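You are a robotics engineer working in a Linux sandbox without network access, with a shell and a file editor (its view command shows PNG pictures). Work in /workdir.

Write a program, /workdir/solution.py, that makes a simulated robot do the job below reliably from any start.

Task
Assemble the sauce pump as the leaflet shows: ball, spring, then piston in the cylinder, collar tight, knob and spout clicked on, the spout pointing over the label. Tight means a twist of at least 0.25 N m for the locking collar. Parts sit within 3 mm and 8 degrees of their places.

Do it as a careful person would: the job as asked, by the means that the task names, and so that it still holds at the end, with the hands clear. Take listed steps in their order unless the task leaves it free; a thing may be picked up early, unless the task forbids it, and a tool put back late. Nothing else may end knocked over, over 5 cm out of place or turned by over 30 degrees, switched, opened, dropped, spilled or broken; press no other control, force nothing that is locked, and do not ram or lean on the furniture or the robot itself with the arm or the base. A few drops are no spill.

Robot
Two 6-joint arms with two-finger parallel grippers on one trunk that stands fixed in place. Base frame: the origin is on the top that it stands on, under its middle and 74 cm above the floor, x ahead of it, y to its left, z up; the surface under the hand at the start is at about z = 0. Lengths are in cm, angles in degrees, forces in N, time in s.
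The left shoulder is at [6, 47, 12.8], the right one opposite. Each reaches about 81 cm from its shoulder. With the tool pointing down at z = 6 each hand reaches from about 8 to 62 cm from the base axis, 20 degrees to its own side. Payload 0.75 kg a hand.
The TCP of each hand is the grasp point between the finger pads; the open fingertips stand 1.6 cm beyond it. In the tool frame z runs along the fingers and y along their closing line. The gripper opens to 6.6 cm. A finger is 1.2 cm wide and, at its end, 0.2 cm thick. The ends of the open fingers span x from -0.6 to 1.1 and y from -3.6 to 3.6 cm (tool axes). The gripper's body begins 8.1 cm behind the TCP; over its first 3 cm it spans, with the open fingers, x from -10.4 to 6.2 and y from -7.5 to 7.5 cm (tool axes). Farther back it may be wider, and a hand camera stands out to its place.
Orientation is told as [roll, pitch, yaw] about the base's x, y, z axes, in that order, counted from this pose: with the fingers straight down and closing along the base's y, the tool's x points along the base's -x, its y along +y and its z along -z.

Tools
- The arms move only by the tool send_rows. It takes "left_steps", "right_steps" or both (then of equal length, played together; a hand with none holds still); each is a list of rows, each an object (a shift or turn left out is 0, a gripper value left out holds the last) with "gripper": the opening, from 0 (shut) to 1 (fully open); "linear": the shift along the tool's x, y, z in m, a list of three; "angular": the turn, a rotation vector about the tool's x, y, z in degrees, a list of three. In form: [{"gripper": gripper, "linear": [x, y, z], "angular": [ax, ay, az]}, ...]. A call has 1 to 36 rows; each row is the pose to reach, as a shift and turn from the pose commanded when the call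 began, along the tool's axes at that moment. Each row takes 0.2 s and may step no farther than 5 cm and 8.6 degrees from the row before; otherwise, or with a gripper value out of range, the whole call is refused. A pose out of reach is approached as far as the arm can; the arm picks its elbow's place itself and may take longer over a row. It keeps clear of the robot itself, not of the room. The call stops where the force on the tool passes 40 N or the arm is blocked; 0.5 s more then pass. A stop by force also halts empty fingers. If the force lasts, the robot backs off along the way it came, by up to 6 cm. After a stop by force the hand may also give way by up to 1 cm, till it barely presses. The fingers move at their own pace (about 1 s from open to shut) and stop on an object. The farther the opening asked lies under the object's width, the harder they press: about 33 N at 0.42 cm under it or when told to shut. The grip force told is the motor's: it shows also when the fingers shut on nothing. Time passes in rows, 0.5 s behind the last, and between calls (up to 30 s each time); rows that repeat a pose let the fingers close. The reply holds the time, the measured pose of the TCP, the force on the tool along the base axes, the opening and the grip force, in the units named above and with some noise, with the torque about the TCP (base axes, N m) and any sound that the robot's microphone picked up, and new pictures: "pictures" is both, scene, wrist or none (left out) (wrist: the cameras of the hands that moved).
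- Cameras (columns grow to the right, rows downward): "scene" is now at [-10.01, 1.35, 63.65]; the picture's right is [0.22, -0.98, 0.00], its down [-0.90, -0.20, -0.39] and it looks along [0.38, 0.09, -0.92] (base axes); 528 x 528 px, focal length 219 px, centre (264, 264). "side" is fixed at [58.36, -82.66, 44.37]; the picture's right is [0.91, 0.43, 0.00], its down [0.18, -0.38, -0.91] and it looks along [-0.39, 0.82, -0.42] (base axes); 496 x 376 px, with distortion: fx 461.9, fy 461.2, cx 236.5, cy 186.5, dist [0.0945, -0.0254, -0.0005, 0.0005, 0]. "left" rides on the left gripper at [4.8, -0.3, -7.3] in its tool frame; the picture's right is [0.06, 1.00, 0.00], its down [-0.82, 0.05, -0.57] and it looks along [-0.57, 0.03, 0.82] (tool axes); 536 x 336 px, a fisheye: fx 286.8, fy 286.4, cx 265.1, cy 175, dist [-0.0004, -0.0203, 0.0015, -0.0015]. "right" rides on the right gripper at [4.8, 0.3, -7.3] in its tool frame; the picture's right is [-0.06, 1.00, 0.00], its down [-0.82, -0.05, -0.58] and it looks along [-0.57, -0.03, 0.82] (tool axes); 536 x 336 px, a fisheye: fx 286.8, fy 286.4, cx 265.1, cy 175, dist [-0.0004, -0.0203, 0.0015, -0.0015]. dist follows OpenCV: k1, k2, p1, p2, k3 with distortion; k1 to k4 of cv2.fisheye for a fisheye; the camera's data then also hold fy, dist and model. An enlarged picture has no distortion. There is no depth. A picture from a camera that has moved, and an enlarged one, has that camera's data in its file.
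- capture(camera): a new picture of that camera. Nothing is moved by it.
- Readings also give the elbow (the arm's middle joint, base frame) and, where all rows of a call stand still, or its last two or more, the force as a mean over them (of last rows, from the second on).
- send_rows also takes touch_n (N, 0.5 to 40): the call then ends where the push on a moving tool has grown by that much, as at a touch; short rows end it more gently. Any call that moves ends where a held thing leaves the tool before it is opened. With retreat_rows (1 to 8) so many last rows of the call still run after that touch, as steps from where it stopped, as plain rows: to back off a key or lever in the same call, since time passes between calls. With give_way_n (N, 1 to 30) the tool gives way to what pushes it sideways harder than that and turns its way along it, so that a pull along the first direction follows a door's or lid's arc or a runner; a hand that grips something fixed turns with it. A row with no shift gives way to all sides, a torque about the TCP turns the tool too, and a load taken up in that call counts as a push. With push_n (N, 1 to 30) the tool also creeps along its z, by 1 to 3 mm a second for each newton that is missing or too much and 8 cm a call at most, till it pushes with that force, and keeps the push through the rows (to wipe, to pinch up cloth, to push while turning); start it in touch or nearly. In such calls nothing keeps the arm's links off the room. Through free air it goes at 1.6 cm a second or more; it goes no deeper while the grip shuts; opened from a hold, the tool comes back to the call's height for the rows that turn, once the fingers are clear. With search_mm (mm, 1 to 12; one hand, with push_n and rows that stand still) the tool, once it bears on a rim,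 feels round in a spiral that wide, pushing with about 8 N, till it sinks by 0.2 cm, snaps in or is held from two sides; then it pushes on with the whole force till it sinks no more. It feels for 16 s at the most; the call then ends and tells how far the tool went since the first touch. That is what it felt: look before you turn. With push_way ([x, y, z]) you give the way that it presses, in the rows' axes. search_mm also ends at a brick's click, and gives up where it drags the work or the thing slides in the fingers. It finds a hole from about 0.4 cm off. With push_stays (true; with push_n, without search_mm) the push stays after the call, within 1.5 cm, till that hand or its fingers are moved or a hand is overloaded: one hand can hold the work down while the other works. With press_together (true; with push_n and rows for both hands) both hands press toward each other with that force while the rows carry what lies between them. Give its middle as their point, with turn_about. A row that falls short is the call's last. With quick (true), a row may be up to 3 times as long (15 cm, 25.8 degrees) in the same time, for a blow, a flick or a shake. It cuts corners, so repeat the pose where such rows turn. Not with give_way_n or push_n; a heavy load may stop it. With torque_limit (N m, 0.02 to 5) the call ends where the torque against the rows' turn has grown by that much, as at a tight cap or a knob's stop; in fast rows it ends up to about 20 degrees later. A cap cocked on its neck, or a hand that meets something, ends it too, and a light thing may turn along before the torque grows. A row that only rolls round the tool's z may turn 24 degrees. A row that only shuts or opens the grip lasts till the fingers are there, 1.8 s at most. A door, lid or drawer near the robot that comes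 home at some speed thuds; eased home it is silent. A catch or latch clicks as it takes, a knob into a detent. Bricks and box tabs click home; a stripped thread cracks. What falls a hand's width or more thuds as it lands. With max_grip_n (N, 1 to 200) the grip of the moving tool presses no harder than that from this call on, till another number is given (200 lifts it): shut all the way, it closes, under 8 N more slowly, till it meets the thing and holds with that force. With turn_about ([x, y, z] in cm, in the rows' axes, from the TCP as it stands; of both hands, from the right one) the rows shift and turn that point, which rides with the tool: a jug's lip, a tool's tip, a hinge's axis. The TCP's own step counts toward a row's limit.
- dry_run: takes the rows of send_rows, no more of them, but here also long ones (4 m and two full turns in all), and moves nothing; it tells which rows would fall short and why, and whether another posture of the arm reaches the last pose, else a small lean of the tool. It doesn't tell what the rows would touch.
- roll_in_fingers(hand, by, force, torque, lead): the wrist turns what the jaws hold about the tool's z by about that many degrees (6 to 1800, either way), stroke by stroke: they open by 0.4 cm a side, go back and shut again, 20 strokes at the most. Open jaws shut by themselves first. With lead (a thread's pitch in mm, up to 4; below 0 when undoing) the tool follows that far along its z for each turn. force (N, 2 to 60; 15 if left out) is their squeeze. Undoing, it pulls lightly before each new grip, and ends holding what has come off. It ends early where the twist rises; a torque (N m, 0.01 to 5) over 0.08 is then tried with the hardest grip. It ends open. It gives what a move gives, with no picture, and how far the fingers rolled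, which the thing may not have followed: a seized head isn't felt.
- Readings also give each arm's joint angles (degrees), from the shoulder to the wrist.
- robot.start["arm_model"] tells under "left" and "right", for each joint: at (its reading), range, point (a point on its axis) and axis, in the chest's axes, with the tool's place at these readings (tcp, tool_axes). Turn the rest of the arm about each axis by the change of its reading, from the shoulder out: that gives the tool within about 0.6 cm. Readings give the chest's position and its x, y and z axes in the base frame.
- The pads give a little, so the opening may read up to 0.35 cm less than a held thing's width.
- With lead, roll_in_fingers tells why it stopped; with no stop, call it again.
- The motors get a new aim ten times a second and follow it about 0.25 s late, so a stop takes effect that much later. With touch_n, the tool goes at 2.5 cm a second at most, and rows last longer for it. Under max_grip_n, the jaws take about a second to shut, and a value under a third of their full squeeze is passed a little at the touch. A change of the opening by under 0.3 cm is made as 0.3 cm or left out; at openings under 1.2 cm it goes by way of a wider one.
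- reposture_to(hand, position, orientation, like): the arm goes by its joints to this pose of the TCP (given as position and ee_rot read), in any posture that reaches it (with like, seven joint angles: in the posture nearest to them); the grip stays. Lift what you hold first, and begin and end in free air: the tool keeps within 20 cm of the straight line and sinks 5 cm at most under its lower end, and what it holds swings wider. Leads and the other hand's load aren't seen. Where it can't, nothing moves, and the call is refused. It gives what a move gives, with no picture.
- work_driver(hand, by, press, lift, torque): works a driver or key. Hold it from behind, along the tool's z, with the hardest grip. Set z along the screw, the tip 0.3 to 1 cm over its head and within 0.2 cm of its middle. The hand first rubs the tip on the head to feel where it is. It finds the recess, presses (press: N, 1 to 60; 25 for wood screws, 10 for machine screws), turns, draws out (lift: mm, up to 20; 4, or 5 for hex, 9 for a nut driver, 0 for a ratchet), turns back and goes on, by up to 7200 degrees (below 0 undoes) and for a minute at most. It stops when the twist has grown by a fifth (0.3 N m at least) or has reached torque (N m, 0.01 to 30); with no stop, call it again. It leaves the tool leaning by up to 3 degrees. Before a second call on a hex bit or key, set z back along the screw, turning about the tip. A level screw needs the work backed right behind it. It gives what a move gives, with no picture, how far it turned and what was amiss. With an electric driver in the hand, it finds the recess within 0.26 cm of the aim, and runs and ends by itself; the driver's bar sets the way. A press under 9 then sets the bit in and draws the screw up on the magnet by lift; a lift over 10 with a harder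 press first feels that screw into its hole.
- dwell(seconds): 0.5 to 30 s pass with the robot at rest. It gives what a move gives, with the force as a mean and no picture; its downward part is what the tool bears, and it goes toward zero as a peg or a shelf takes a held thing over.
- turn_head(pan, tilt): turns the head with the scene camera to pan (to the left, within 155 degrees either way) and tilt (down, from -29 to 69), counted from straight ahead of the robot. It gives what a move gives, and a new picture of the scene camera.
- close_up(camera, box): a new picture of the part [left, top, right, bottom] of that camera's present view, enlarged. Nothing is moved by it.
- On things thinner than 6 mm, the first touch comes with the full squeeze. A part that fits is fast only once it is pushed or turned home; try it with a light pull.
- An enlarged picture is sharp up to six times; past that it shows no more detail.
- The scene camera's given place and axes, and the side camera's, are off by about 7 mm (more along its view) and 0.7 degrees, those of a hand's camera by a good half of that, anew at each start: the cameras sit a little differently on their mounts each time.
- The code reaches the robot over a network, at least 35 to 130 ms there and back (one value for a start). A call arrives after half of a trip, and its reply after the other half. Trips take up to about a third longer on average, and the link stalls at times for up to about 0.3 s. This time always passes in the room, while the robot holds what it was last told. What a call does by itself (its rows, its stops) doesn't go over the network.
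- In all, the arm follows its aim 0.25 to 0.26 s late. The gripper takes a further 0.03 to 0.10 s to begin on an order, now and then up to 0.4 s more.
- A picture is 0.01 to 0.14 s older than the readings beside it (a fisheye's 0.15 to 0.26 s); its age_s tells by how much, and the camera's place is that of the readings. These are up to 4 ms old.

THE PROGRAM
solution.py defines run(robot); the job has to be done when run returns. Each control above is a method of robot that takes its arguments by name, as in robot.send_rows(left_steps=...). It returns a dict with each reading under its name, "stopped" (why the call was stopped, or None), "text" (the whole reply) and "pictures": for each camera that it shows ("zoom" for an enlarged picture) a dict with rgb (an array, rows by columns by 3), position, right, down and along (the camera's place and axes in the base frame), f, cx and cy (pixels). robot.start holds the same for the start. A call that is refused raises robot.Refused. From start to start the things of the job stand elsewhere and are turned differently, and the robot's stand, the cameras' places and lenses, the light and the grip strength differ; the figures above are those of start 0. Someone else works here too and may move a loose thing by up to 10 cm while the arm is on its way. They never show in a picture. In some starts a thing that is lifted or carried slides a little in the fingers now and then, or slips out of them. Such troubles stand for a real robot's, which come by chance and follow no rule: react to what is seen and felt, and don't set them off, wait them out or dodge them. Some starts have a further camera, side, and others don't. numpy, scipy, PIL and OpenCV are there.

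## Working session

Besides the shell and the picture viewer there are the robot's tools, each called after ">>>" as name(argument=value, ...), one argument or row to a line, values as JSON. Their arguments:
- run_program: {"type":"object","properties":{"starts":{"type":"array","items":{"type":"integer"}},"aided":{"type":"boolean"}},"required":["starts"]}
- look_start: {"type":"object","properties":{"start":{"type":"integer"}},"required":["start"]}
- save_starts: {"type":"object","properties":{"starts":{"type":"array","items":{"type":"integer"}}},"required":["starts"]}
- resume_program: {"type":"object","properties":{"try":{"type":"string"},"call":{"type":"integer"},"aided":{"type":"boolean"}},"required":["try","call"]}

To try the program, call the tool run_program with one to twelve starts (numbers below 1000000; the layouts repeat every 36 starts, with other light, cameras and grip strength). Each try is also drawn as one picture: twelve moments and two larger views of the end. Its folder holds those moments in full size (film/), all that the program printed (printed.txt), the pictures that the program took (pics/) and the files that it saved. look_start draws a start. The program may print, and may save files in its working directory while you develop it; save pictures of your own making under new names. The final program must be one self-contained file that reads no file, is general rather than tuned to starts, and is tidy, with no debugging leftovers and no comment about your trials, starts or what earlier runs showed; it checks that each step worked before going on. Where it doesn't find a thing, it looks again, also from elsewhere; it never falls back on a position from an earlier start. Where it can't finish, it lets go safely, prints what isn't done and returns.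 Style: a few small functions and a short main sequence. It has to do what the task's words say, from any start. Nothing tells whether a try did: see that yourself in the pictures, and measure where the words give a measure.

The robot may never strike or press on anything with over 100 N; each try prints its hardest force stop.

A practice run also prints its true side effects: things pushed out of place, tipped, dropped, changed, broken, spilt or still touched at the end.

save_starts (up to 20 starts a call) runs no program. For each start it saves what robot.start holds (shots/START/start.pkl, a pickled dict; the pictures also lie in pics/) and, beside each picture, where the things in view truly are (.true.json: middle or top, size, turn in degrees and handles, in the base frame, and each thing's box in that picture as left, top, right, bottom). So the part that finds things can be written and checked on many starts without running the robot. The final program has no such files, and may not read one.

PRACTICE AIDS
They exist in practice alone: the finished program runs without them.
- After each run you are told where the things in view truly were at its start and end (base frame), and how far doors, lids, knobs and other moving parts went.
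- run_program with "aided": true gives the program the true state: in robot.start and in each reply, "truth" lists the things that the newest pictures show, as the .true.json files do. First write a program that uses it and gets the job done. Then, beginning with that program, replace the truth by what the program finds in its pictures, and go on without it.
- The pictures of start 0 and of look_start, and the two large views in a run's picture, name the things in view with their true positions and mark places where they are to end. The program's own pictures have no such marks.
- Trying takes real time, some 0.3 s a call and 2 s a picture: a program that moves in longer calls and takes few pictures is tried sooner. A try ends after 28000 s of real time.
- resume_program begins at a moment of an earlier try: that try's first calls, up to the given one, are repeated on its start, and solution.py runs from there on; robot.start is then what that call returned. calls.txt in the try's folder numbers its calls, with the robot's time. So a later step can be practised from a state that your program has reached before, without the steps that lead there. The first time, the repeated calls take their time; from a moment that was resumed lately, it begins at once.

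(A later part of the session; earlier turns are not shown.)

```bash
cd /workdir && cat exp/dbg.py; cat lg.py; for s in 26 27 33 34; do echo; echo "#### $s"; grep -n "^==" runs/045_start$s/log.txt | tail -3; done
```

```text
import pickle, time, os, sys, traceback
np.set_printoptions(precision=2,suppress=True,linewidth=200)
TN={'sauce pump stand':'stand','sauce jar':'jar','pump lid':'lid','pump cylinder':'cylinder','valve ball':'ball','pump spring':'spring','pump piston':'piston','locking collar':'collar','plunger knob':'knob','pump spout':'spout','leaflet':'leaflet'}
LOG=open('log.txt','w'); _print=print
def log(*a): _print(*a,file=LOG,flush=True)
def print(*a): _print(*a); log(*a)
class Spy:
    def __init__(s,robot): s.r=robot; s.start=robot.start; s.Refused=robot.Refused; s.truth={}; s.n=0; s.pics=0; s.eat(robot.start); s.last=robot.start
    def eat(s,r):
        for t in r.get('truth') or []:
            if t['name'] in TN: s.truth[TN[t['name']]]=t
    def __getattr__(s,k):
        f=getattr(s.r,k)
        def g(**kw):
            r=f(**kw); s.n+=1; s.pics+=len(r.get('pictures') or {})
            if r.get('pictures'): s.eat(r)
            if 'clock' in r: s.last=r
            odd={a:b for a,b in r.items() if not(a.startswith(('left','right','chest','head')) or a in('text','clock','truth','pictures','arm_model','taken') or 'times;' in a or a.startswith(('stops so','stopped in'))) and b is not None}
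            if odd: log('   !',s.n,k,str(odd).replace('; the commanded pose is now the measured one',''))
            return r
        return g
HALF=dict(stand=4.25,jar=4.3,lid=1.55,cylinder=5.4,ball=0.8,spring=2.4,piston=3.9,collar=1.4,knob=1.35)
def centre(b): return apply(b.T,(0,-2.9,3.25) if b.name=='spout' else (0,0,HALF.get(b.name,0)))
LOOKED=[]
_look=look; _fit=fit; LAST={}
def fit(views,bodies,others=(),reach=0.6):
    r=_fit(views,bodies,others,reach)
    LAST['fit']=(views,bodies,[v.trace(b,[*bodies,*others])[1] for v in views[:1] for b in bodies] if views[0].rgb.shape[1]<1200 else []); return r
def look(bench,arm,*groups,**kw):
    h0=arm.hand.T.copy(); t0=time.process_time(); bodies=[b for g in groups for b in g]
    pre=strip(bench,False); pre['hands']={a.name:(a.hand.T.copy(),a.width,a.hand.spread) for a in bench.arms}; LAST.clear(); hs=arm.doubt()
    r=_look(bench,arm,*groups,**kw); k=len(LOOKED); LOOKED.append(1)
    if not LAST: log(' look',k,'nothing in view'); return r
    v=LAST['fit'][0][0]; pic=dict(v.picture); pic['rgb']=cv2.imencode('.jpg',v.rgb,[1,97])[1]
    pickle.dump(dict(pre=pre,arm=arm.name,pic=pic,local=v.local,doubt=hs,groups=[[b.name for b in g] for g in groups],truth=dict(bench.robot.truth),ok=bool(r),kw=kw),open(f'look{k:03d}.pkl','wb'))
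    views,bs,U=LAST['fit']; im=views[0].rgb.copy()
    for j,uv in enumerate(U):
        for u in uv: cv2.circle(im,tuple(np.rint(u*16).astype(int).tolist()),8,[(255,0,255),(255,255,0),(0,255,255),(255,128,0)][j%4],-1,cv2.LINE_AA,4)
    cv2.imwrite(f'look{k:03d}.jpg',im[...,::-1],[1,85])
    if len(views)>1:
        v=views[1]; im=v.rgb.copy(); pic=dict(v.picture); pic['rgb']=cv2.imencode('.jpg',v.rgb,[1,97])[1]; pickle.dump(dict(pic=pic,head=bench.head.T,q=arm.q),open(f'head{k:03d}.pkl','wb'))
        for j,b in enumerate(bs):
            for u in v.trace(b,[*bs,*bench.near(arm,bs),arm.bulk()])[1]: cv2.circle(im,tuple(np.rint(u*16).astype(int).tolist()),8,[(255,0,255),(255,255,0),(0,255,255),(255,128,0)][j%4],-1,cv2.LINE_AA,4)
        cv2.imwrite(f'head{k:03d}.jpg',im[...,::-1],[1,85])
    tr=bench.robot.truth
    log(f' look{k} #{bench.robot.n} {sys._getframe(1).f_code.co_name} {arm.name[0]} {"ok" if r else "FAIL"} hand{offset(h0,arm.hand.T)}',' '.join(f'{b.name}:{b.match:.2f}/{b.seen}'+(f'{centre(b)-tr[b.name]["centre"]}t{angle(b.T[:3,2],UP):.0f}/{tr[b.name]["tilt"]}' if b.name in tr else '') for b in bodies if b.seen))
    return r
def strip(bench,full=True):
    nm=lambda b: None if b is None else next((a.name for a in bench.arms if a.hand is b),b.name)
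    d=dict(things={n:(b.local,b.spread,nm(b.parent),b.step) for n,b in bench.things.items()})
    if full: d.update(arms=[{k:(nm(v) if k=='load' else v) for k,v in a.__dict__.items() if k not in('robot','hand','reply','q','read','base','limits')} for a in bench.arms],start=START.get('s'),fitted=list(bench.fitted),head=bench.head and bench.head.T,scene=bench.scene and bench.scene.picture)
    return d
START={}
def restore(robot,path):
    d=pickle.load(open(path,'rb')); now=robot.start; robot.start=d['start']; START['s']=d['start']; bench=_Bench(robot)
    for n,(T,sp,par,step) in d['things'].items(): bench.things[n]=Body(n,MODELS[n],T,sp,step=step)
    look_up={**bench.things,**{a.name:a.hand for a in bench.arms},None:None}
    for n,(T,sp,par,step) in d['things'].items(): bench[n].parent=look_up[par]
    for a,s in zip(bench.arms,d['arms']): a.__dict__.update({k:v for k,v in s.items() if k!='limits'}); a.load=look_up[s['load']]; a.q=None; a.note(now)
    bench.fitted=d.get('fitted') or ['stand']+[n for n in SEATS if n in bench.things and bench[n].parent]
    if d['head'] is not None: bench.head=Body('head',[],d['head']); bench.scene=View(d.get('scene') or robot.capture(camera='scene')['pictures']['scene'],bench.head,np.eye(4))
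    return bench
_Bench=Bench
_send=Arm.send; _rows=Arm.rows
def rows(self,rows,**o):
    p0=self.hand.T.copy(); LAST['rows']=rows; r=_rows(self,rows,**o)
    if 'push_n' in o or 'torque_limit' in o or sys._getframe(1).f_code.co_name in('roll','grip'):
        log(f'    #{self.robot.n} {self.name[0]} {sys._getframe(1).f_code.co_name} {dict((k,v) for k,v in o.items() if k!="push_way")} moved{offset(p0,self.hand.T)} z{self.hand.p[2]:.2f} F{r[self.name+"_ft_force"]} Mz{r[self.name+"_ft_torque"][2]} w{self.width}')
    return r
Arm.rows=rows
JOINTS=[]
def torques(arm):
    r=arm.robot.last; F=np.array(r[arm.name+'_ft_force']); M=np.array(r[arm.name+'_ft_torque']); e,w,t=arm.chain(arm.q); ax=e[:3,1]; w4=w@about(2,arm.q[3])
    return np.array([(np.cross((t[:3,3]-p)/100,F)+M)@a for p,a in ((arm.shoulder,UP),(arm.shoulder,ax),(e[:3,3],ax),(w[:3,3],w[:3,2]),(w[:3,3],w4[:3,1]),(t[:3,3],t[:3,2]))])
def send(self,path,**o):
    T=self.true(path[-1]); q0=self.q; read=self.read; r=_send(self,path,**o)
    JOINTS.append(dict(n=self.robot.n,arm=self.name,q0=q0,path=np.array(path),q=self.q,cmd=np.array([self.joints(read@frame(np.array(x['linear'])*100,turn(*x['angular']))) for x in LAST['rows']]),clock=r['clock'],load=self.load and self.load.name,who=sys._getframe(2).f_code.co_name))
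    log(f'    #{self.robot.n} {self.name[0]} {sys._getframe(3).f_code.co_name}.{sys._getframe(2).f_code.co_name} rows{len(path)} miss{offset(T,self.hand.T)} p{self.hand.p} F{r[self.name+"_ft_force"]} w{self.width}')
    return r
Arm.send=send
_persist=persist; _plan=plan; _survey=survey; _pick=pick; _inspect=inspect; _shift=plan_shift; _run=run
def rel(bench,n):
    tr=bench.robot.truth
    return f'{n}{tr[n]["centre"]}y{tr[n]["yaw"]}t{tr[n]["tilt"]}' if n in tr else ''
DONE=[]
def persist(bench,step,*args):
    tag='_'.join([step.__name__,*args])
    if RESUME and tag in SKIP: return True
    def wrapped(b,*a):
        try: step(b,*a)
        except Exception: log(traceback.format_exc(limit=-3)); raise
    r=_persist(bench,wrapped,*args); DONE.append(tag); d=strip(bench); d['done']=list(SKIP)+DONE
    pickle.dump(d,open(f'ck_{tag}.pkl','wb')); pickle.dump(JOINTS,open('joints.pkl','wb'))
    log('==',tag,r,'call',bench.robot.n,'pics',bench.robot.pics,'clock',bench.robot.last['clock'],'cpu',round(time.process_time()),*[rel(bench,n) for n in args])
    return r
def pick(bench,part,choice):
    c,arm,g,route,seq=choice
    if arm: log('  pick',part.name,arm.name,route,f'cost {c:.1f} w{g[1]} lean {angle((part.T@g[0])[:3,2],-UP):.0f}',arm.aim(part.T@g[0]).round())
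    return _pick(bench,part,choice)
def survey(bench):
    _survey(bench); tr=bench.robot.truth
    log('  survey #',bench.robot.n,' '.join(f'{n}:{b.score:.2f}'+(f'{(centre(b)-tr[n]["centre"]).round(1)}' if n in tr and n!='leaflet' else '') for n,b in bench.things.items() if not b.parent))
def inspect(bench,part,height):
    r='?'
    try: r=_inspect(bench,part,height)
    finally: log('  inspect',part.name,r,part.local[:3,3]-SEATS[part.name][1],round(yaw_of(part.local),1),rel(bench,part.name))
    return r
_into=look_into
def look_into(bench,part):
    r=_into(bench,part); v=LAST['fit'][0][0]; c=bench['cylinder']
    log('  look_into',part.name,r,apply(inv(c.T),v.eye),[round(float(np.median(v.colours(v.project(apply(c.T,MODELS["cylinder"][0].ring(a,z,36)[0]))).mean(1)))) for a,z in((0.3,1.9),(0.95,2.4),(1.11,8.5))]); return r
def plan_shift(bench):
    r=_shift(bench); log('  shift',r[0],[b.name for b in r[1]],bench['stand'].p); return r
RESUME=None; SKIP=[]
def run(robot):
    global Bench
    robot=Spy(robot); START['s']=robot.start
    if RESUME:
        SKIP.extend(pickle.load(open(RESUME,'rb'))['done']); Bench=type('B',(),{'__new__':lambda c,r: restore(r,RESUME),'rest':_Bench.rest})
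    try: _run(robot)
    except Exception: print(traceback.format_exc(limit=-4))
    robot.capture(camera='scene'); tr=robot.truth
    if 'stand' in tr:
        S=frame([*tr['stand']['centre'][:2],0],turn(z=tr['stand']['yaw'])); out=[]
        for n,c in dict(jar=(0,0,5.7),lid=(0,0,10.9),cylinder=(0,1.8,8.2),ball=(0,1.8,4),spring=(0,1.8,7.6),piston=(0,1.8,13.9),collar=(0,1.8,12.8),knob=(0,1.8,18.1),spout=(0,-6.5,13.5)).items():
            if n in tr:
                d=apply(inv(S),tr[n]['centre'])-c; y=wrap(tr[n]['yaw']-tr['stand']['yaw'],180 if n=='jar' else 360)*(n in('jar','lid','spout')); t=tr[n]['tilt']*(n!='ball')
                if np.linalg.norm(d)>0.25 or abs(y)>3 or t>2: out.append(f'{n}{d.round(1)}y{y:.0f}t{t}')
        log('FINAL',*out)
import sys,re
# lg.py run from-pattern n [filter]: condensed log
run,pat,n=sys.argv[1],sys.argv[2],int(sys.argv[3]); L=open(f'runs/{run}/log.txt').read().splitlines()
skip=int(sys.argv[5]) if len(sys.argv)>5 else 0
i=[k for k,l in enumerate(L) if re.search(pat,l)][skip]; drop=sys.argv[4] if len(sys.argv)>4 and sys.argv[4] else r'\.travel |close_on\.move|park\.'
out=[]
for l in L[i:]:
    if re.search(drop,l) or l.startswith(('Traceback','  File','    ~','<run_path')) or (l.startswith('    ') and not l.startswith('    #')) or not l.strip(): continue
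    l=re.sub(r'\[ +','[',re.sub(r' +',' ',l)).replace(' ]',']').replace("{'max_grip_n': ",'{').replace(' rows1 ',' ')
    l=re.sub(r'(miss|moved|hand)\[(\S+ \S+ \S+) [^\]]*\]',r'\1[\2]',l); l=re.sub(r'(?<![\d])0\.(\d)',r'.\1',l)
    out.append(l[:210])
    if len(out)>=n: break
print('\n'.join(out))

#### 26
886:== put_in_spout False call 868 pics 176 clock 1334.6 cpu 114 spout[19.5, 10.6, 16.1]y-93.0t17
916:== recover True call 904 pics 185 clock 1379.1 cpu 115
920:== rest True call 907 pics 185 clock 1388.6 cpu 115

#### 27
798:== put_in_spout False call 786 pics 166 clock 1298.2 cpu 188 spout[17.1, 20.3, 10.8]y-117.0t46
808:== recover True call 802 pics 174 clock 1319.2 cpu 203
809:== rest True call 802 pics 174 clock 1319.2 cpu 203

#### 33
579:== put_in_knob True call 567 pics 87 clock 815.1 cpu 65 knob[34.3, -11.3, 18.1]y129.0t1
743:== put_in_spout True call 724 pics 114 clock 1069.2 cpu 78 spout[41.7, -15.4, 13.5]y57.0t0
747:== rest True call 727 pics 114 clock 1079.3 cpu 78

#### 34
733:== put_in_spout False call 722 pics 158 clock 1141.6 cpu 181 spout[18.2, 2.6, 10.7]y-88.0t47
743:== recover True call 738 pics 166 clock 1161.4 cpu 199
744:== rest True call 738 pics 166 clock 1161.4 cpu 199
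```

```bash
cd /workdir && for s in 34 27; do echo "#### $s"; python3 lg.py 045_start$s "== put_in_knob" 60 '\.travel |close_on\.move|park\.|lift\.|grip'; done
```

```text
#### 34
== put_in_knob True call 482 pics 77 clock 690.4 cpu 55 knob[24.5, 2.3, 18.1]y153.0t1
 pick spout right hand cost 13.1 w1.88 lean 3 [32. 35. 87. 3. 58. -62.]
 look50 #491 close_on r ok hand[.04 .13 .22] spout:.44/167[1.68 1.16 -.04]t97/97
 look51 #494 close_on r ok hand[-.05 .15 -.18] spout:.52/165[1.72 .72 -.03]t97/97
 look52 #503 hand_over r ok hand[-.05 .1 .05] spout:.69/148[1.33 .29 .24]t56/55
 look53 #510 close_on l ok hand[-.03 .1 -.15] spout:.44/98[1.67 -.34 .21]t49/54
 look54 #512 close_on l ok hand[.22 -.19 .28] spout:.54/90[1.19 .05 -.24]t48/54
 #520 r let_go.move rows4 miss[.25 -.12 -.23] p[29.88 -13.6 31.42] F[.6, 1.0, -4.7] w3.27
 look55 #527 insert l ok hand[-.1 .11 .17] lid:.74/280[1.3 .2 .15]t0/0 jar:.77/6[1.45 .32 .1]t0/0 stand:.68/329[1.31 .23 .01]t0/0 spout:.41/266[.53 .18 -0.]t5/0
 #528 l insert.move rows2 miss[-.05 -.08 -.17] p[20.84 2.38 20.27] F[5.0, -17.2, 4.4] w.99
 #529 l insert.move miss[-.07 -.04 -.02] p[20.81 2.42 19.87] F[5.6, -18.7, 4.4] w.99
 #530 l insert.lower miss[-.04 .05 .01] p[20.84 2.51 19.53] F[4.8, -18.3, 4.0] w.99
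 #531 l insert.lower miss[-.05 -.01 -.2] p[20.83 2.45 18.98] F[1.2, -5.1, 4.9] w.99
 look56 #533 insert l ok hand[-.02 .01 -0.] spout:.52/212[.77 .17 -.29]t1/5 lid:.76/142[1.2 .26 .14]t1/0 jar:.68/5[1.41 .38 .09]t0/0 stand:.66/227[1.29 .31 0.]t0/0
 #534 l insert.move miss[.13 .05 .36] p[20.69 2.45 18.92] F[.1, .3, 2.6] w.99
 #535 l insert.move miss[-.05 .01 -.21] p[20.52 2.4 18.35] F[-4.1, 14.9, -6.6] w.99
 #536 l insert.move miss[-.06 -.01 -.32] p[20.5 2.38 18.24] F[5.2, -17.5, 3.4] w.99
 #537 l sink.lower miss[-.07 .01 .06] p[20.49 2.41 17.94] F[4.7, -18.1, 3.3] w.99
 #538 l sink.lower miss[.05 -.04 -0.] p[20.61 2.35 17.59] F[4.3, -18.2, 3.9] w.99
 #539 l sink.lower miss[.02 .01 .27] p[20.58 2.4 17.51] F[4.8, -17.0, 5.6] w.99
 #540 l sink.lower miss[-.02 -.03 .35] p[20.54 2.36 17.51] F[-.2, .2, 7.0] w.99
 #541 l sink.lower miss[-.03 -.11 .31] p[20.53 2.28 17.47] F[.0, -6.7, 17.9] w.99
 ! 542 send_rows {'stopped': 'stopped in row 3 (left hand): it sank and bears again, or is held from two sides', 'the left tool went since the first touch': [.3, .75, -1.69]}
 #542 l press {'push_n': 3, 'search_mm': 4} moved[.3 .75 -1.69] z15.78 F[-1.2, 7.7, -2.8] Mz-.04 w.95
 #543 l press {'push_n': 4} moved[-.05 -.06 -.05] z15.72 F[-.1, -2.6, 9.2] Mz.05 w.95
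 #544 l press {'push_n': 10} moved[-.04 -.01 -.06] z15.66 F[-.1, -6.9, 13.3] Mz.03 w.95
 #545 l press {'push_n': 16} moved[-.32 -.17 -1.02] z14.64 F[-.5, -4.4, 21.3] Mz.08 w.95
 #546 l press {'push_n': 20} moved[.11 -.01 -.61] z14.03 F[-2.0, -1.5, 18.7] Mz.09 w.95
 #547 l press {'push_n': 24} moved[-.04 -.07 -.7] z13.32 F[-2.0, -.3, 28.9] Mz.04 w.72
 #548 l press {'push_n': 28} moved[.01 -.03 -.01] z13.31 F[-1.7, -3.0, 34.0] Mz.1 w.72
 #549 l press {'push_n': 1} moved[.03 .03 .02] z13.33 F[-2.4, 3.7, 9.3] Mz.05 w.72
 #551 l let_go.move rows2 miss[.08 -0. -.75] p[20.41 2.73 15.57] F[2.0, -.6, -7.0] w2.85
 look57 #557 inspect l FAIL hand[.09 .06 .01] spout:.16/201[-.72 -.3 2.68]t1/47 lid:.69/86[.9 .36 .14]t1/0 jar:.86/9[1.31 .48 .09]t0/0 stand:.71/75[1.29 .31 0.]t0/0
 look58 #560 inspect l FAIL hand[.03 -.03 .03] spout:.27/152[-.72 -.3 2.68]t1/47 lid:.72/53[.9 .36 .14]t1/0
 inspect spout None [0. 0. 0.] 1.0 spout[18.2, 2.6, 10.7]y-88.0t47
Trouble: the spout does not sit right.
 #562 l let_go.move rows4 miss[.12 -.03 -.25] p[22.05 9.42 32.03] F[.0, -2.3, -6.5] w2.85
 #565 r let_go.move rows4 miss[.37 -.12 -.28] p[29.95 -57.84 30.52] F[-7.4, 2.9, -8.4] w3.27
 survey # 579 leaflet:.85 rack:.81 stand:.56[1.3 .3 0.]
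 look59 #583 inspect l FAIL hand[.01 -.06 .04] spout:.15/216[-.72 -.3 2.68]t1/47 lid:.66/69[.9 .36 .14]t1/0 stand:.48/11[1.29 .31 0.]t0/0
 look60 #586 inspect l FAIL hand[-.02 -.02 .01] spout:.27/153[-.72 -.3 2.68]t1/47 lid:.74/50[.9 .36 .14]t1/0
 inspect spout None [0. 0. 0.] 1.0 spout[18.2, 2.6, 10.7]y-88.0t47
 survey # 598 leaflet:.85 rack:.80 stand:.56[1.3 .3 0.] spout:.36[-1.9 -45.6 -6.5]
Trouble: no hand gets at the spout.
 #612 l let_go.move rows4 miss[.21 .17 -.14] p[28.58 57.83 30.38] F[-6.2, -3.6, -8.3] w2.85
 #615 r let_go.move rows4 miss[-.02 -.07 -.06] p[25.56 -53.23 20.4] F[-7.2, 4.7, -4.4] w3.27
 survey # 626 leaflet:.85 rack:.80 stand:.56[1.3 .3 0.] spout:.29[-1.8 -45.8 -6.6]
Trouble: no hand gets at the spout.
 #640 l let_go.move rows4 miss[.02 .06 .07] p[28.82 57.62 30.48] F[-6.5, -3.0, -7.0] w2.85
 #643 r let_go.move rows4 miss[-.04 -.03 -.29] p[25.8 -53.51 20.27] F[-7.1, 3.6, -4.1] w3.27
 survey # 654 leaflet:.84 rack:.80 stand:.56[1.3 .3 0.] spout:.33[-1.8 -45.4 -6.6]
Trouble: no hand gets at the spout.
 #668 l let_go.move rows4 miss[.04 .07 -.01] p[28.95 57.61 30.42] F[-6.2, -3.9, -8.4] w2.85
 #671 r let_go.move rows4 miss[.03 -.05 -.24] p[25.86 -53.15 20.02] F[-6.8, 5.2, -4.8] w3.27
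 survey # 682 leaflet:.85 rack:.81 stand:.56[1.3 .3 0.] spout:.36[-2. -46.5 -6.1]
Trouble: no hand gets at the spout.
 #696 l let_go.move rows4 miss[.03 .11 -.05] p[28.78 57.63 30.31] F[-6.2, -4.4, -8.0] w2.85
 #699 r let_go.move rows4 miss[-.08 .17 -.11] p[25.72 -53.97 20.82] F[-6.7, 3.8, -3.4] w3.27
 survey # 710 leaflet:.85 rack:.80 stand:.56[1.3 .3 0.] spout:.32[-1. -49.2 -8.9]
Trouble: no hand gets at the spout.
#### 27
== put_in_knob True call 534 pics 80 clock 834.1 cpu 77 knob[23.4, 18.8, 18.1]y41.0t0
 pick spout right hand cost 12.2 w1.88 lean 3 [66. 17. 114. -2. 48. 31.]
 look53 #542 close_on r ok hand[.27 .35 .31] spout:.52/186[-.73 .34 -.04]t97/97
 look54 #545 close_on r ok hand[.1 .11 -.11] spout:.62/165[-.65 .43 -.04]t97/97
 look55 #556 hand_over r ok hand[.13 .04 -.02] spout:.72/148[-.75 .06 .08]t56/56
 look56 #561 close_on l ok hand[-.03 -.03 .03] spout:.84/129[-.87 -.16 -.08]t55/55
 look57 #564 close_on l ok hand[.19 -.01 -.02] spout:.58/91[-1.54 -.14 -.09]t56/55
 #572 r let_go.move rows4 miss[-.13 -.09 -.14] p[30.01 -3.58 31.11] F[-.3, 2.6, -6.3] w3.24
 look58 #581 insert l ok hand[-.09 -.07 -.01] lid:.73/316[-.78 -.05 .02]t1/0 jar:.59/6[-.72 .06 -.01]t1/0 stand:.60/343[-.87 -.02 -.07]t1/0 spout:.37/335[-2.33 .11 -.09]t5/1
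 #582 l insert.move rows2 miss[-.05 -.01 -.2] p[17.82 19.25 20.14] F[-2.5, 9.3, -4.0] w.97
 #583 l insert.lower miss[.02 -.1 .06] p[17.9 19.15 19.85] F[3.9, -8.8, 3.7] w.97
 #584 l insert.lower miss[.03 0. .01] p[17.9 19.25 19.51] F[3.1, -10.3, 3.7] w.97
 #585 l insert.lower miss[.02 .03 -.19] p[17.89 19.28 18.97] F[3.4, -11.3, 3.6] w.97
 #586 l insert.lower miss[-.01 .05 -.01] p[17.86 19.3 18.76] F[3.9, -12.3, 3.9] w.97
 look59 #588 insert l ok hand[-.02 -.03 0.] spout:.38/301[-2.42 .15 -.35]t1/5 lid:.77/243[-.83 -.04 .02]t1/0 jar:.86/11[-.77 .1 -.01]t1/0 stand:.61/332[-.92 0. -.08]t0/0
 #589 l insert.move miss[.01 .07 .08] p[17.88 19.34 18.65] F[.6, 2.6, 1.1] w.97
 #590 l sink.lower miss[-.1 .01 -.02] p[17.77 19.27 18.28] F[-.3, -.2, 5.3] w.97
 #591 l sink.lower miss[-.01 .04 -.07] p[17.86 19.3 17.86] F[-.5, -.3, 5.0] w.97
 #592 l sink.lower miss[.08 .1 -.02] p[17.95 19.36 17.49] F[-.3, -1.1, 5.6] w.97
 #593 l sink.lower miss[.06 .09 -.01] p[17.93 19.35 17.13] F[.5, -.4, 4.8] w.97
 #594 l sink.lower miss[-.05 -.08 -.04] p[17.88 19.27 16.83] F[1.1, -.6, 5.3] w.97
 #595 l press {'push_n': 4} moved[-.04 -.05 -.45] z16.38 F[-.1, 3.0, 2.1] Mz-.02 w.97
 #596 l press {'push_n': 10} moved[.09 -.12 -.08] z16.30 F[-.4, -2.9, 20.9] Mz.08 w.97
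 #597 l press {'push_n': 16} moved[0. -.03 -.05] z16.25 F[-.1, -4.4, 20.5] Mz.06 w.97
 #598 l press {'push_n': 20} moved[-.04 -.03 -.72] z15.53 F[.3, -3.9, 26.0] Mz.1 w.7
 #599 l press {'push_n': 24} moved[-.03 -.02 -.82] z14.72 F[-4.1, 1.0, 24.9] Mz.07 w.51
 ! 600 send_rows {'stopped': 'stopped in row 4 (left hand): the force on the tool passed its limit at 40 N (the readings are from after the stop)'}
 #600 l press {'push_n': 28} moved[.02 -.08 -.14] z14.58 F[.7, -3.3, 3.2] Mz.0 w.47
 #601 l press {'push_n': 1} moved[.03 -.1 .02] z14.60 F[2.4, -4.1, 7.8] Mz.02 w.47
 #603 l let_go.move rows4 miss[.15 .13 -.03] p[17.55 19.18 19.58] F[.8, -1.2, -7.7] w2.77
 look60 #606 inspect l FAIL hand[.01 -0. -0.] spout:.24/209[-2.76 -.55 2.58]t1/46 lid:.68/93[-.93 -.04 .02]t1/0 stand:.42/96[-.92 0. -.08]t0/0
 look61 #608 inspect l FAIL hand[-.03 .01 -.01] spout:.22/143[-2.76 -.55 2.58]t1/46 lid:.72/90[-.93 -.04 .02]t1/0 stand:.63/148[-.92 0. -.08]t0/0
 inspect spout None [0. 0. 0.] 1.5 spout[17.1, 20.3, 10.8]y-117.0t46
Trouble: the spout does not sit right.
 #610 l let_go.move rows4 miss[-.01 -.02 -.21] p[14.06 25.16 33.37] F[-5.6, 5.2, -9.3] w2.77
 #613 r let_go.move rows4 miss[.16 -.09 -.16] p[26.4 -57.68 30.21] F[-5.9, 4.0, -7.7] w3.24
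 survey # 626 leaflet:.75 rack:.81 stand:.51[-.9 0. -.1]
 look62 #629 inspect l FAIL hand[-.13 -.01 0.] spout:.11/203[-2.76 -.55 2.58]t1/46 lid:.73/66[-.93 -.04 .02]t1/0
 look63 #631 inspect l ok hand[-.13 -.05 .01] spout:.40/144[-1.62 .28 1.64]t4/46 lid:.88/61[-.89 .03 .02]t1/0
 inspect spout False [.13 .69 -1.04] -17.8 spout[17.1, 20.3, 10.8]y-117.0t46
 look64 #635 close_on l FAIL hand[-.04 -.06 .02] spout:.35/125[-1.62 .28 1.64]t4/46 lid:.73/95[-.89 .03 .02]t1/0 jar:.96/21[-.75 .15 -0.]t1/0 stand:.67/76[-.89 .05 -.07]t1/0
Trouble: the spout is not where it was.
 #637 l let_go.move rows4 miss[-.09 .06 -.13] p[17. 20.48 25.9] F[1.2, -2.1, -6.0] w2.77
 #640 r let_go.move rows4 miss[.03 .01 0.] p[26.8 -57.66 30.17] F[-7.1, 1.7, -7.7] w3.24
 survey # 653 leaflet:.75 rack:.81 stand:.51[-.9 .1 -.1]
 look65 #656 inspect l FAIL hand[-.09 -.02 -.04] spout:.18/194[-1.62 .28 1.64]t4/46 lid:.80/95[-.89 .03 .02]t1/0 jar:.73/5[-.75 .15 -0.]t1/0 stand:.63/39[-.89 .05 -.07]t1/0
 look66 #659 inspect l FAIL hand[-.03 -.01 .01] spout:.34/113[-1.62 .28 1.64]t4/46 lid:.80/77[-.89 .03 .02]t1/0 stand:.87/50[-.89 .05 -.07]t1/0
 inspect spout None [.13 .69 -1.04] -17.8 spout[17.1, 20.3, 10.8]y-117.0t46
 survey # 669 leaflet:.75 rack:.81 stand:.51[-.9 .1 -.1]
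Trouble: the spout is not to be found.
 #705 l let_go.move rows4 miss[-.01 -.02 -.33] p[34.76 50.08 22.05] F[3.0, .2, -6.7] w2.77
 #708 r let_go.move rows4 miss[.06 .12 .08] p[26.58 -57.68 30.35] F[-7.7, 1.8, -8.9] w3.24
 survey # 719 leaflet:.75 rack:.81 stand:.51[-.9 .1 -.1] spout:.36[-4.5 -63.6 -6.1]
Trouble: no hand gets at the spout.
 #733 l let_go.move rows4 miss[.07 -.03 -.37] p[27.84 56.93 30.87] F[-7.5, -2.2, -9.3] w2.77
 #736 r let_go.move rows4 miss[-.02 .01 -.07] p[17.09 -57.07 20.6] F[-3.8, 8.4, -3.5] w3.24
 survey # 747 leaflet:.75 rack:.82 stand:.51[-.9 .1 -.1] spout:.36[-4.3 -63.7 -6.3]
Trouble: no hand gets at the spout.
 #761 l let_go.move rows4 miss[.09 .03 -.06] p[27.76 57.34 30.6] F[-7.0, -3.7, -8.8] w2.77
 #764 r let_go.move rows4 miss[-0. -.11 -.28] p[17.31 -57.31 20.27] F[-3.0, 7.6, -4.2] w3.24
```

```bash
cd /workdir && cat mont.py; python3 mont.py 4 0.5 runs/045_start34/look054.jpg runs/045_start34/look055.jpg runs/045_start34/look056.jpg runs/045_start34/head056.jpg runs/045_start27/look057.jpg runs/045_start27/look058.jpg runs/045_start27/look059.jpg runs/045_start27/head059.jpg
```

```text
import sys,glob
from PIL import Image, ImageDraw
def mont(files,cols=3,scale=1.0,out='v.png'):
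    ims=[Image.open(f).convert('RGB') for f in files]
    w=max(i.width for i in ims); h=max(i.height for i in ims)
    rows=(len(ims)+cols-1)//cols
    M=Image.new('RGB',(w*cols,h*rows))
    for k,(i,f) in enumerate(zip(ims,files)):
        ImageDraw.Draw(i).text((3,3),f.split('/')[-1],fill=(255,255,0))
        M.paste(i,((k%cols)*w,(k//cols)*h))
    if scale!=1: M=M.resize((int(M.width*scale),int(M.height*scale)),Image.LANCZOS)
    M.save(out)
if __name__=='__main__':
    mont(sys.argv[3:],int(sys.argv[1]),float(sys.argv[2]))
```

View /workdir/v.png

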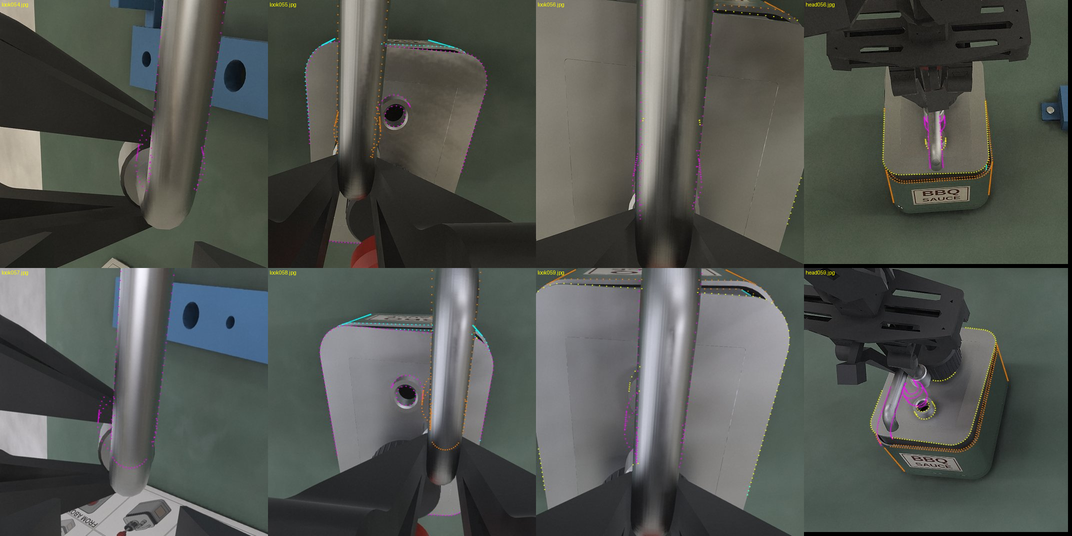

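```bash
cd /workdir && cat src/10_shapes.py src/20_fit.py
```

```text
# ---------------------------------------------------------------- shapes


class Lathe:
    """An (r, z) profile swept round a vertical axis, or round a rectangle of half sides `core`.

    `rims` are the profile's points that show as edges; `plain` tells whether its colour can be relied on.
    """
    CELL = 0.02

    def __init__(self, profile, at=(0, 0), core=(0, 0), rims=None, plain=True):
        self.profile, self.at, self.core = np.array(profile, float), np.r_[at, 0.0], np.r_[core, 0.0]
        self.plain = plain
        self.rims = [i for i in (range(len(profile)) if rims is None else rims) if profile[i][0] > 0]
        self.low = self.profile.min(0) - 0.1
        cells = np.rint((self.profile - self.low) / self.CELL).astype(np.int32)
        grid = cv2.fillPoly(np.zeros(cells.max(0)[::-1] + 5, np.uint8), [cells], 1)
        if self.profile[:, 0].min() == 0:
            grid[:, :5] = grid[:, 6:7]
        self.grid = cv2.erode(grid, np.ones((3, 3), np.uint8)).astype(bool)
        half = self.core + np.array([1, 1, 0]) * self.profile[:, 0].max()
        self.box = self.at + np.array([-half + self.profile[:, 1].min() * UP, half + self.profile[:, 1].max() * UP])

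    def ring(self, r, z, count):
        """Points evenly spread round the shape at one profile point, with their outward directions."""
        a = np.radians(np.concatenate([np.linspace(q, q + 90, 31) for q in range(0, 360, 90)] + [[360]]))
        corner = np.repeat([[1, 1, 0], [-1, 1, 0], [-1, -1, 0], [1, -1, 0], [1, 1, 0]], 31, 0)[:len(a)]
        P = self.at + corner * self.core + np.c_[r * np.cos(a), r * np.sin(a), np.full(len(a), z)]
        run = np.r_[0, np.cumsum(np.linalg.norm(np.diff(P, axis=0), axis=1) + 1e-9)]
        s = (np.arange(count) + 0.5) * run[-1] / count
        a = np.interp(s, run, a)
        return np.column_stack([np.interp(s, run, c) for c in P.T]), np.c_[np.cos(a), np.sin(a), 0 * a]

    def edges(self, eye, step):
        """Points and directions of the rims, and of the walls' outlines as seen from `eye`."""
        for r, z in self.profile[self.rims]:
            P, out = self.ring(r, z, max(12, int((2 * np.pi * r + 4 * self.core.sum()) / step)))
            yield P, np.cross(UP, out)
        for (r, z), (r2, z2) in zip(self.profile, self.profile[1:]):
            if z2 - z < 0.35 or min(r, r2) == 0:
                continue
            P, out = self.ring(r, z, 360)
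            facing = np.sum((out * (z2 - z) - UP * (r2 - r)) * (eye - P), 1) > 0
            share = (np.arange(n := max(2, int((z2 - z) / step))) + 0.5)[:, None] / n
            for i in np.flatnonzero(facing != np.roll(facing, 1)):
                along = out[i] * (r2 - r) + UP * (z2 - z)
                yield P[i] + share * along, np.tile(unit(along), (n, 1))

    def skin(self):
        """Points on the surface that span the shape."""
        return np.vstack([self.ring(r, z, 12 + int(4 * r + 3 * self.core.sum()))[0] for r, z in self.profile if r > 0])

    def inside(self):
        """Points that lie well within the shape's outline from any side."""
        heights = np.linspace(*self.box[:, 2], 7)[1:-1] if len(self.rims) > 1 else self.profile[self.rims, 1]
        radii = [max(self.profile[self.profile[:, 1] >= z - 0.01, 0].max() - 1, 0) for z in heights]
        return np.vstack([self.ring(r, z, self.plain * 30 // len(heights))[0] for r, z in zip(radii, heights)])

    def radius(self, P):
        return np.linalg.norm(np.maximum(np.abs(P[:, :2] - self.at[:2]) - self.core[:2], 0), axis=1)

    def holds(self, P):
        i = np.clip(np.rint((np.c_[self.radius(P) + 0.004, P[:, 2]] - self.low) / self.CELL), 0, np.array(self.grid.shape[::-1]) - 1)
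        return self.grid[i[:, 1].astype(int), i[:, 0].astype(int)]

    def gap(self, P):
        beside, beyond = self.radius(P) - self.profile[:, 0].max(), np.maximum(self.box[0, 2] - P[:, 2], P[:, 2] - self.box[1, 2])
        return np.where((beside > 0) & (beyond > 0), np.hypot(beside, beyond), np.maximum(beside, beyond))


class Tube:
    """A round tube along a path."""

    def __init__(self, path, radius):
        path = np.array(path, float)
        self.run = np.r_[0, np.cumsum(np.linalg.norm(np.diff(path, axis=0), axis=1))]
        self.path, self.radius = path, radius
        self.box = np.array([path.min(0) - radius, path.max(0) + radius])
        self.tree = cKDTree(self.points(0.05))

    def points(self, step):
        return np.column_stack([np.interp(np.arange(step / 2, self.run[-1], step), self.run, c) for c in self.path.T])

    def edges(self, eye, step):
        P = self.points(step)
        along = unit(np.gradient(P, axis=0))
        side = np.cross(along, unit(eye - P))
        keep = np.linalg.norm(side, axis=1) > 0.4
        for sign in (1, -1):
            yield (P + sign * self.radius * unit(side))[keep], along[keep]
        k, a = np.linalg.norm(side, axis=1).argmin(), np.linspace(-1, 1, 15)[:, None]
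        bend = np.cross(np.gradient(along, axis=0)[k], unit(eye - P[k]))
        if not keep[k] and np.linalg.norm(bend) > 0.2 * step:
            out = np.cos(a) * np.cross(unit(bend), unit(eye - P[k])) + np.sin(a) * unit(bend)
            yield P[k] + self.radius * out, np.cross(unit(eye - P[k]), out)

    def skin(self):
        return (self.points(0.4)[:, None] + self.radius * AXES).reshape(-1, 3)

    def inside(self):
        return self.points(0.25)

    def holds(self, P):
        return np.isfinite(self.tree.query(P, distance_upper_bound=0.9 * self.radius)[0])

    def gap(self, P):
        return self.tree.query(P, distance_upper_bound=6)[0] - self.radius


class Ball:
    """A ball that stands on the origin."""

    def __init__(self, radius):
        self.radius, self.box = radius, radius * np.array([[-1, -1, 0], [1, 1, 2]])

    def edges(self, eye, step):
        way = eye - self.radius * UP
        lean, first = self.radius / np.linalg.norm(way), unit(np.cross(way, [1, 0.01, 0]))
        a = np.arange(0, 2 * np.pi, step / self.radius / 2)[:, None]
        out = np.cos(a) * first + np.sin(a) * np.cross(unit(way), first)
        yield self.radius * (UP + lean * unit(way) + np.sqrt(1 - lean ** 2) * out), np.cross(unit(way), out)

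    def skin(self):
        return self.radius * (UP + AXES)

    def inside(self):
        return self.radius * (UP + 0.4 * AXES)

    def holds(self, P):
        return self.gap(P) < -0.04

    def gap(self, P):
        return np.linalg.norm(P - self.radius * UP, axis=1) - self.radius


class Block:
    """The convex hull of some corners, with the edges `lines` (pairs of corners) to fit."""

    def __init__(self, corners, lines=()):
        self.corners, self.lines = np.array(corners, float), lines
        self.planes = np.unique(ConvexHull(self.corners).equations.round(5), axis=0)
        self.box = np.array([self.corners.min(0), self.corners.max(0)])

    def edges(self, eye, step):
        for i, j in self.lines:
            along = self.corners[j] - self.corners[i]
            share = (np.arange(n := max(3, int(np.linalg.norm(along) / step))) + 0.5)[:, None] / n
            yield self.corners[i] + share * along, np.tile(unit(along), (n, 1))

    def skin(self):
        return self.corners

    def inside(self):
        return np.vstack([self.corners + share * (self.corners.mean(0) - self.corners) for share in (0.15, 0.5)])

    def holds(self, P):
        return self.gap(P) < -0.02

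    def gap(self, P):
        return (P @ self.planes[:, :3].T + self.planes[:, 3]).max(1)


def hides(solid, P, eye, step=0.08):
    """Which of the points P the solid hides from `eye` (all in the solid's frame)."""
    way = unit(eye - P) + 1e-9
    a, b = (solid.box[0] - P) / way, (solid.box[1] - P) / way
    near = np.maximum(np.minimum(a, b).max(1), 0.05)
    far = np.minimum(np.maximum(a, b).min(1), np.linalg.norm(eye - P, axis=1))
    step = max(step, np.ptp(solid.box, axis=0).min() / 100)
    counts = np.maximum(np.ceil((far - near) / step), 0).astype(int)
    ray = np.repeat(np.arange(len(P)), counts)
    depth = near[ray] + step * (np.arange(len(ray)) - np.repeat(np.cumsum(counts) - counts, counts))
    hidden = np.zeros(len(P), bool)
    hidden[ray[solid.holds(P[ray] + depth[:, None] * way[ray])]] = True
    return hidden


# ---------------------------------------------------------------- fitting models to pictures


class Body:
    """Solids at a pose.  `spread` is the covariance of a nudge of it; None holds it fixed to its parent."""

    def __init__(self, name, solids, T, spread=None, parent=None, step=0.25):
        self.name, self.solids, self.local, self.parent = name, solids, T, parent
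        self.spread, self.step = spread, step
        self.match, self.seen, self.score = 0.0, 0, 0.0

    @property
    def T(self):
        return self.local if self.parent is None else self.parent.T @ self.local

    @T.setter
    def T(self, T):
        self.local = T if self.parent is None else inv(self.parent.T) @ T

    @property
    def p(self):
        return self.T[:3, 3]

    def chain(self):
        return ([] if self.spread is None else [self]) + ([] if self.parent is None else self.parent.chain())

    @property
    def middle(self):
        own = np.vstack([solid.box for solid in self.solids])
        return apply(self.T, (own.min(0) + own.max(0)) / 2)

    def corners(self):
        return apply(self.T, [c for solid in self.solids for c in itertools.product(*solid.box.T)])

    def hull(self):
        """Some points all over the body, in its own frame."""
        return np.vstack([solid.skin() for solid in self.solids])

    def gap(self, P):
        local = apply(inv(self.T), P)
        return np.min([solid.gap(local) for solid in self.solids], 0)

    def outline(self, eye, others=(), step=None):
        """Points and directions (base frame) of the edges that can be seen from `eye`."""
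        T = self.T
        found = [np.zeros((2, 0, 3))] + [e for solid in self.solids for e in solid.edges(apply(inv(T), eye), step or self.step)]
        P, along = apply(T, np.vstack([e[0] for e in found])), np.vstack([e[1] for e in found]) @ T[:3, :3].T
        keep = in_sight(P, eye, dict.fromkeys([self, *others]))
        return P[keep], along[keep]


def in_sight(P, eye, bodies):
    """The indices of the points that none of the bodies hides from `eye`."""
    keep = np.arange(len(P))
    for body in bodies:
        back = inv(body.T)
        for solid in body.solids:
            keep = keep[~hides(solid, apply(back, P[keep]), apply(back, eye))]
    return keep


def spread(shift, tilt, R=None):
    """Covariance of a nudge from its standard deviations along and about the axes R."""
    axes = np.kron(np.eye(2), np.eye(3) if R is None else R)
    return axes @ np.diag(np.r_[np.broadcast_to(shift, 3), np.broadcast_to(tilt, 3)] ** 2 + 1e-8) @ axes.T


class View:
    """A picture.  Its camera rides on the body `mount`, at the pose `local`."""

    def __init__(self, picture, mount, local):
        self.picture, self.mount, self.local = picture, mount, local
        self.rgb = picture["rgb"]
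        smooth = cv2.GaussianBlur(self.rgb.astype(np.float32), (0, 0), 0.8)
        self.smooth = 2.5 * smooth - 1.5 * smooth.mean(2, keepdims=True)
        self.size = np.array(self.rgb.shape[1::-1])

    @property
    def T(self):
        return self.mount.T @ self.local

    @property
    def eye(self):
        return self.T[:3, 3]

    def project(self, P):
        pic, Q = self.picture, apply(inv(self.T), P)
        xy = Q[..., :2] / np.maximum(Q[..., 2:], 1e-3)
        if pic.get("model") == "fisheye":
            r = np.linalg.norm(xy, axis=-1, keepdims=True) + 1e-9
            t = np.arctan(r)
            xy = xy * t * (1 + sum(k * t ** (2 * i + 2) for i, k in enumerate(pic["dist"]))) / r
        return xy * [pic["f"], pic.get("fy", pic["f"])] + [pic["cx"] - 0.5, pic["cy"] - 0.5]

    def within(self, uv, margin=3):
        return np.all((uv > margin) & (uv < self.size - 1 - margin), -1)

    def colours(self, uv):
        flat = uv.reshape(len(uv), -1, 2).astype(np.float32)
        return cv2.remap(self.smooth, flat, None, cv2.INTER_LINEAR, borderMode=cv2.BORDER_REPLICATE).reshape(*uv.shape[:-1], 3)

    def trace(self, body, others=(), step=None):
        """The body's visible edge points, their pixels and their normals in the picture."""
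        P, along = body.outline(self.eye, others, step)
        uv = self.project(P)
        way = unit(self.project(P + 0.01 * along) - uv)
        keep = self.within(uv)
        return P[keep], uv[keep], (way[:, ::-1] * [1, -1])[keep]

    def edges_near(self, uv, normal, reach, count=4):
        """Offsets along the normals (pixels) and strengths (0 to 1) of the strongest edges near each point."""
        steps = np.arange(-max(reach, 12) - 2, max(reach, 12) + 3.0)
        side = normal[:, ::-1] * [1, -1]
        grid = uv[:, None, None] + steps[:, None, None] * normal[:, None, None] + np.arange(-3, 4, 1.5)[:, None] * side[:, None, None]
        colour = self.colours(grid).mean(2)
        slope = np.linalg.norm(colour[:, 2:] - colour[:, :-2], axis=2) / (colour[:, 1:-1].mean(2) + 60) * 100
        before, mid, after = slope[:, :-2], slope[:, 1:-1], slope[:, 2:]
        floor = max(4 * np.percentile(slope, 30), 3.5)
        strength = np.where((mid >= before) & (mid > after) & (np.abs(steps[2:-2]) <= reach), mid ** 2 / (mid ** 2 + floor ** 2), 0)
        green = colour @ [-0.5, 1, -0.5]
        strength *= 0.75 + 0.25 * np.minimum(np.abs(green[:, 4:] - green[:, :-4]) / (0.4 * np.ptp(green, axis=1, keepdims=True) + 4), 1)
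        place = steps[2:-2] + np.clip(0.5 * (before - after) / np.minimum(before - 2 * mid + after, -1e-6), -1, 1)
        best = np.argsort(-strength, 1)[:, :count]
        return np.take_along_axis(place, best, 1), np.take_along_axis(strength, best, 1)


def free_nodes(views, bodies):
    return list(dict.fromkeys(node for b in [v.mount for v in views] + list(bodies) for node in b.chain()[::-1]))


def nudge_all(free, d):
    for k, node in reversed(list(enumerate(free))):
        node.T = nudged(node.T, d[6 * k:6 * k + 6])


def motion(view, body, others, free, step=None):
    """The body's edge pixels and normals, the pixels per cm, and how these pixels move with a nudge of the
    free bodies and with a slight distortion of the model."""
    P, uv, normal = view.trace(body, others, step)
    slope = np.column_stack([np.sum((view.project(P + 0.01 * e) - uv) * normal, 1) for e in np.eye(3)]) / 0.01
    J = np.zeros((len(P), 6 * len(free)))
    for sign, chain in ((1, body.chain()), (-1, view.mount.chain())):
        for node in chain:
            k = 6 * free.index(node)
            J[:, k:k + 6] += sign * np.c_[slope, np.radians(np.cross(P - node.p, slope))]
    corners = body.corners()
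    out = 2 * (P - corners.mean(0)) / np.ptp(corners, axis=0)
    return uv, normal, np.linalg.norm(slope, axis=1, keepdims=True), J, (slope[:, :, None] * out[:, None]).reshape(-1, 9)


def linearise(views, bodies, others, free, reach):
    """For all edge points: how they move with the free bodies and with distortions, and where edges lie near them (cm)."""
    found = []
    for k, (view, (owner, body)) in enumerate(itertools.product(views, enumerate(bodies))):
        uv, normal, scale, J, warp = motion(view, body, [*bodies, *others], free)
        if len(uv) > 3:
            place, strength = view.edges_near(uv, normal, int(np.clip(reach * np.median(scale), 3, 40)), 5)
            warp = np.kron(np.eye(len(views) * len(bodies))[k], warp * np.hypot(0.022, 0.6 / scale))
            found.append((J / scale, warp / scale, place / scale, strength, np.hypot(0.45 / scale[:, 0], 0.015), np.full(len(uv), owner)))
    return [np.concatenate(column) for column in zip(*found)]


def fit(views, bodies, others=(), reach=0.6):
    """Moves the bodies, and the mounts of the cameras, till the models' edges lie on those in the pictures.

    Sets each body's `match` (the share of its visible edges that was found) and `seen` (their number), and
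    returns the covariance of the free bodies' nudges.
    """
    free = free_nodes(views, bodies)
    prior = block_diag(*[np.linalg.inv(node.spread) for node in free])
    moved, rng = np.zeros(len(prior)), np.random.default_rng(0)
    cover = np.linalg.inv(prior)
    for body in bodies:
        body.match, body.seen = 0.0, 0
    for width, starts, haze in ((reach, 48, 0.3), (0.3, 96, 0.13), (0.25, 96, 0.13), (0.12, 1, 0.15)):
        terms = linearise(views, bodies, others, free, width)
        if not terms:
            break
        J, warp, place, strength, noise, owner = terms
        if starts == 1:
            J, moved = np.hstack([J, warp]), np.r_[moved, np.zeros(warp.shape[1])]
            prior = block_diag(prior, np.eye(warp.shape[1]))
        wide = np.linalg.inv(prior + J.T @ J / len(J) * len(prior) / (0.5 * width) ** 2)
        d = rng.standard_normal((starts, len(prior))) @ np.linalg.cholesky(wide).T
        d[0] = 0
        for blur in width * haze * np.array([1, 0.7, 0.45, 0.25, 0.1, 0, 0]):
            sigma = np.hypot(noise, blur)
            miss = place - (d @ J.T)[:, :, None]
            like = strength * np.exp(-0.5 * (miss / (1.5 * sigma[:, None])) ** 2)
            weight = like / (like.sum(2, keepdims=True) + 0.15) / (8 * sigma[:, None] ** 2)
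            H = (J.T * weight.sum(2)[:, None]) @ J + prior
            d += np.linalg.solve(H, ((weight * miss).sum(2) @ J - (d + moved) @ prior)[..., None])[..., 0]
        best = np.argmax(like.max(2).sum(1) / 4 - 0.5 * np.sum((d + moved) @ prior * (d + moved), 1))
        nudge_all(free, d[best])
        moved, cover = moved + d[best], np.linalg.inv(H[best])
        for k, body in enumerate(bodies):
            body.seen = int(np.sum(owner == k))
            body.match = float(like[best].max(1)[owner == k].sum() / max(body.seen, 1))
    return cover


def edge_maps(view, shrink):
    """How strong an edge lies at each pixel of the shrunk picture, for eight directions of its normal."""
    small = cv2.resize(view.smooth, None, fx=1 / shrink, fy=1 / shrink, interpolation=cv2.INTER_AREA)
    level = (small.mean(2, keepdims=True) + 60) / 25
    gx, gy = cv2.Sobel(small, -1, 1, 0) / level, cv2.Sobel(small, -1, 0, 1) / level
    xx, xy, yy = (cv2.GaussianBlur(np.sum(a * b, 2), (0, 0), 0.7) for a, b in ((gx, gx), (gx, gy), (gy, gy)))
    floor = max(16 * np.percentile(xx + yy, 30), 25)
    maps = []
    for a in np.arange(8) * np.pi / 4:
        across = np.maximum((xx - yy) * np.cos(a) + 2 * xy * np.sin(a) - 0.4 * (xx + yy), 0)
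        maps.append((across / (across + floor)).astype(np.float32))
    return maps


def shift_scores(maps, shrink, uv, normal, radius):
    """Mean edge strength under the points, for every shift of them by up to `radius` shrunk pixels."""
    bins = np.rint(np.arctan2(normal[:, 1], normal[:, 0]) * 8 / np.pi).astype(int) % 8
    cells = np.rint((uv + 0.5) / shrink - 0.5).astype(int)
    total, (rows, columns) = np.zeros((2 * radius + 1,) * 2, np.float32), maps[0].shape
    for b, (u, v) in zip(bins.tolist(), cells.tolist()):
        left, top, right, bottom = max(u - radius, 0), max(v - radius, 0), min(u + radius + 1, columns), min(v + radius + 1, rows)
        if left < right and top < bottom:
            total[top - v + radius:bottom - v + radius, left - u + radius:right - u + radius] += maps[b][top:bottom, left:right]
    return total / max(len(uv), 1)


def slide(view, bodies, others=()):
    """Brings the bodies roughly onto their edges, by the likeliest nudge that shifts and rolls them in the picture."""
    free = free_nodes([view], bodies)
    uv, normal, scale, J, _ = (np.vstack(c) for c in zip(*[motion(view, b, [*bodies, *others], free) for b in bodies]))
    if len(uv) < 12:
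        return
    arms, cover = uv - uv.mean(0), block_diag(*[node.spread for node in free])
    plain = np.c_[normal, np.radians(arms[:, 0] * normal[:, 1] - arms[:, 1] * normal[:, 0])]
    A = np.linalg.solve(plain.T @ plain + 0.1 * np.eye(3), plain.T @ J)
    doubt = A @ cover @ A.T + 0.01 * np.eye(3)
    shrink = max(1, int(round(0.1 * np.median(scale) + 0.02 * arms.std(0).max())))
    maps, cells = edge_maps(view, shrink), int(3 * np.sqrt(doubt.diagonal()[:2].max()) / shrink) + 1
    v, u = (np.indices((2 * cells + 1,) * 2) - cells) * shrink
    count, best = int(min(np.sqrt(doubt[2, 2]), 8)), (-1, None)
    for roll in 2.5 * np.arange(-count, count + 1):
        R, moves = turn(z=roll)[:2, :2], np.stack([u, v, roll + 0 * u], -1).reshape(-1, 3)
        scores = shift_scores(maps, shrink, arms @ R.T + uv.mean(0), normal @ R.T, cells).ravel()
        scores -= 0.006 * np.sum(moves @ np.linalg.inv(doubt) * moves, 1)
        best = max(best, (scores.max(), moves[scores.argmax()]), key=lambda pair: pair[0])
    nudge_all(free, cover @ A.T @ np.linalg.solve(doubt, best[1]))
```

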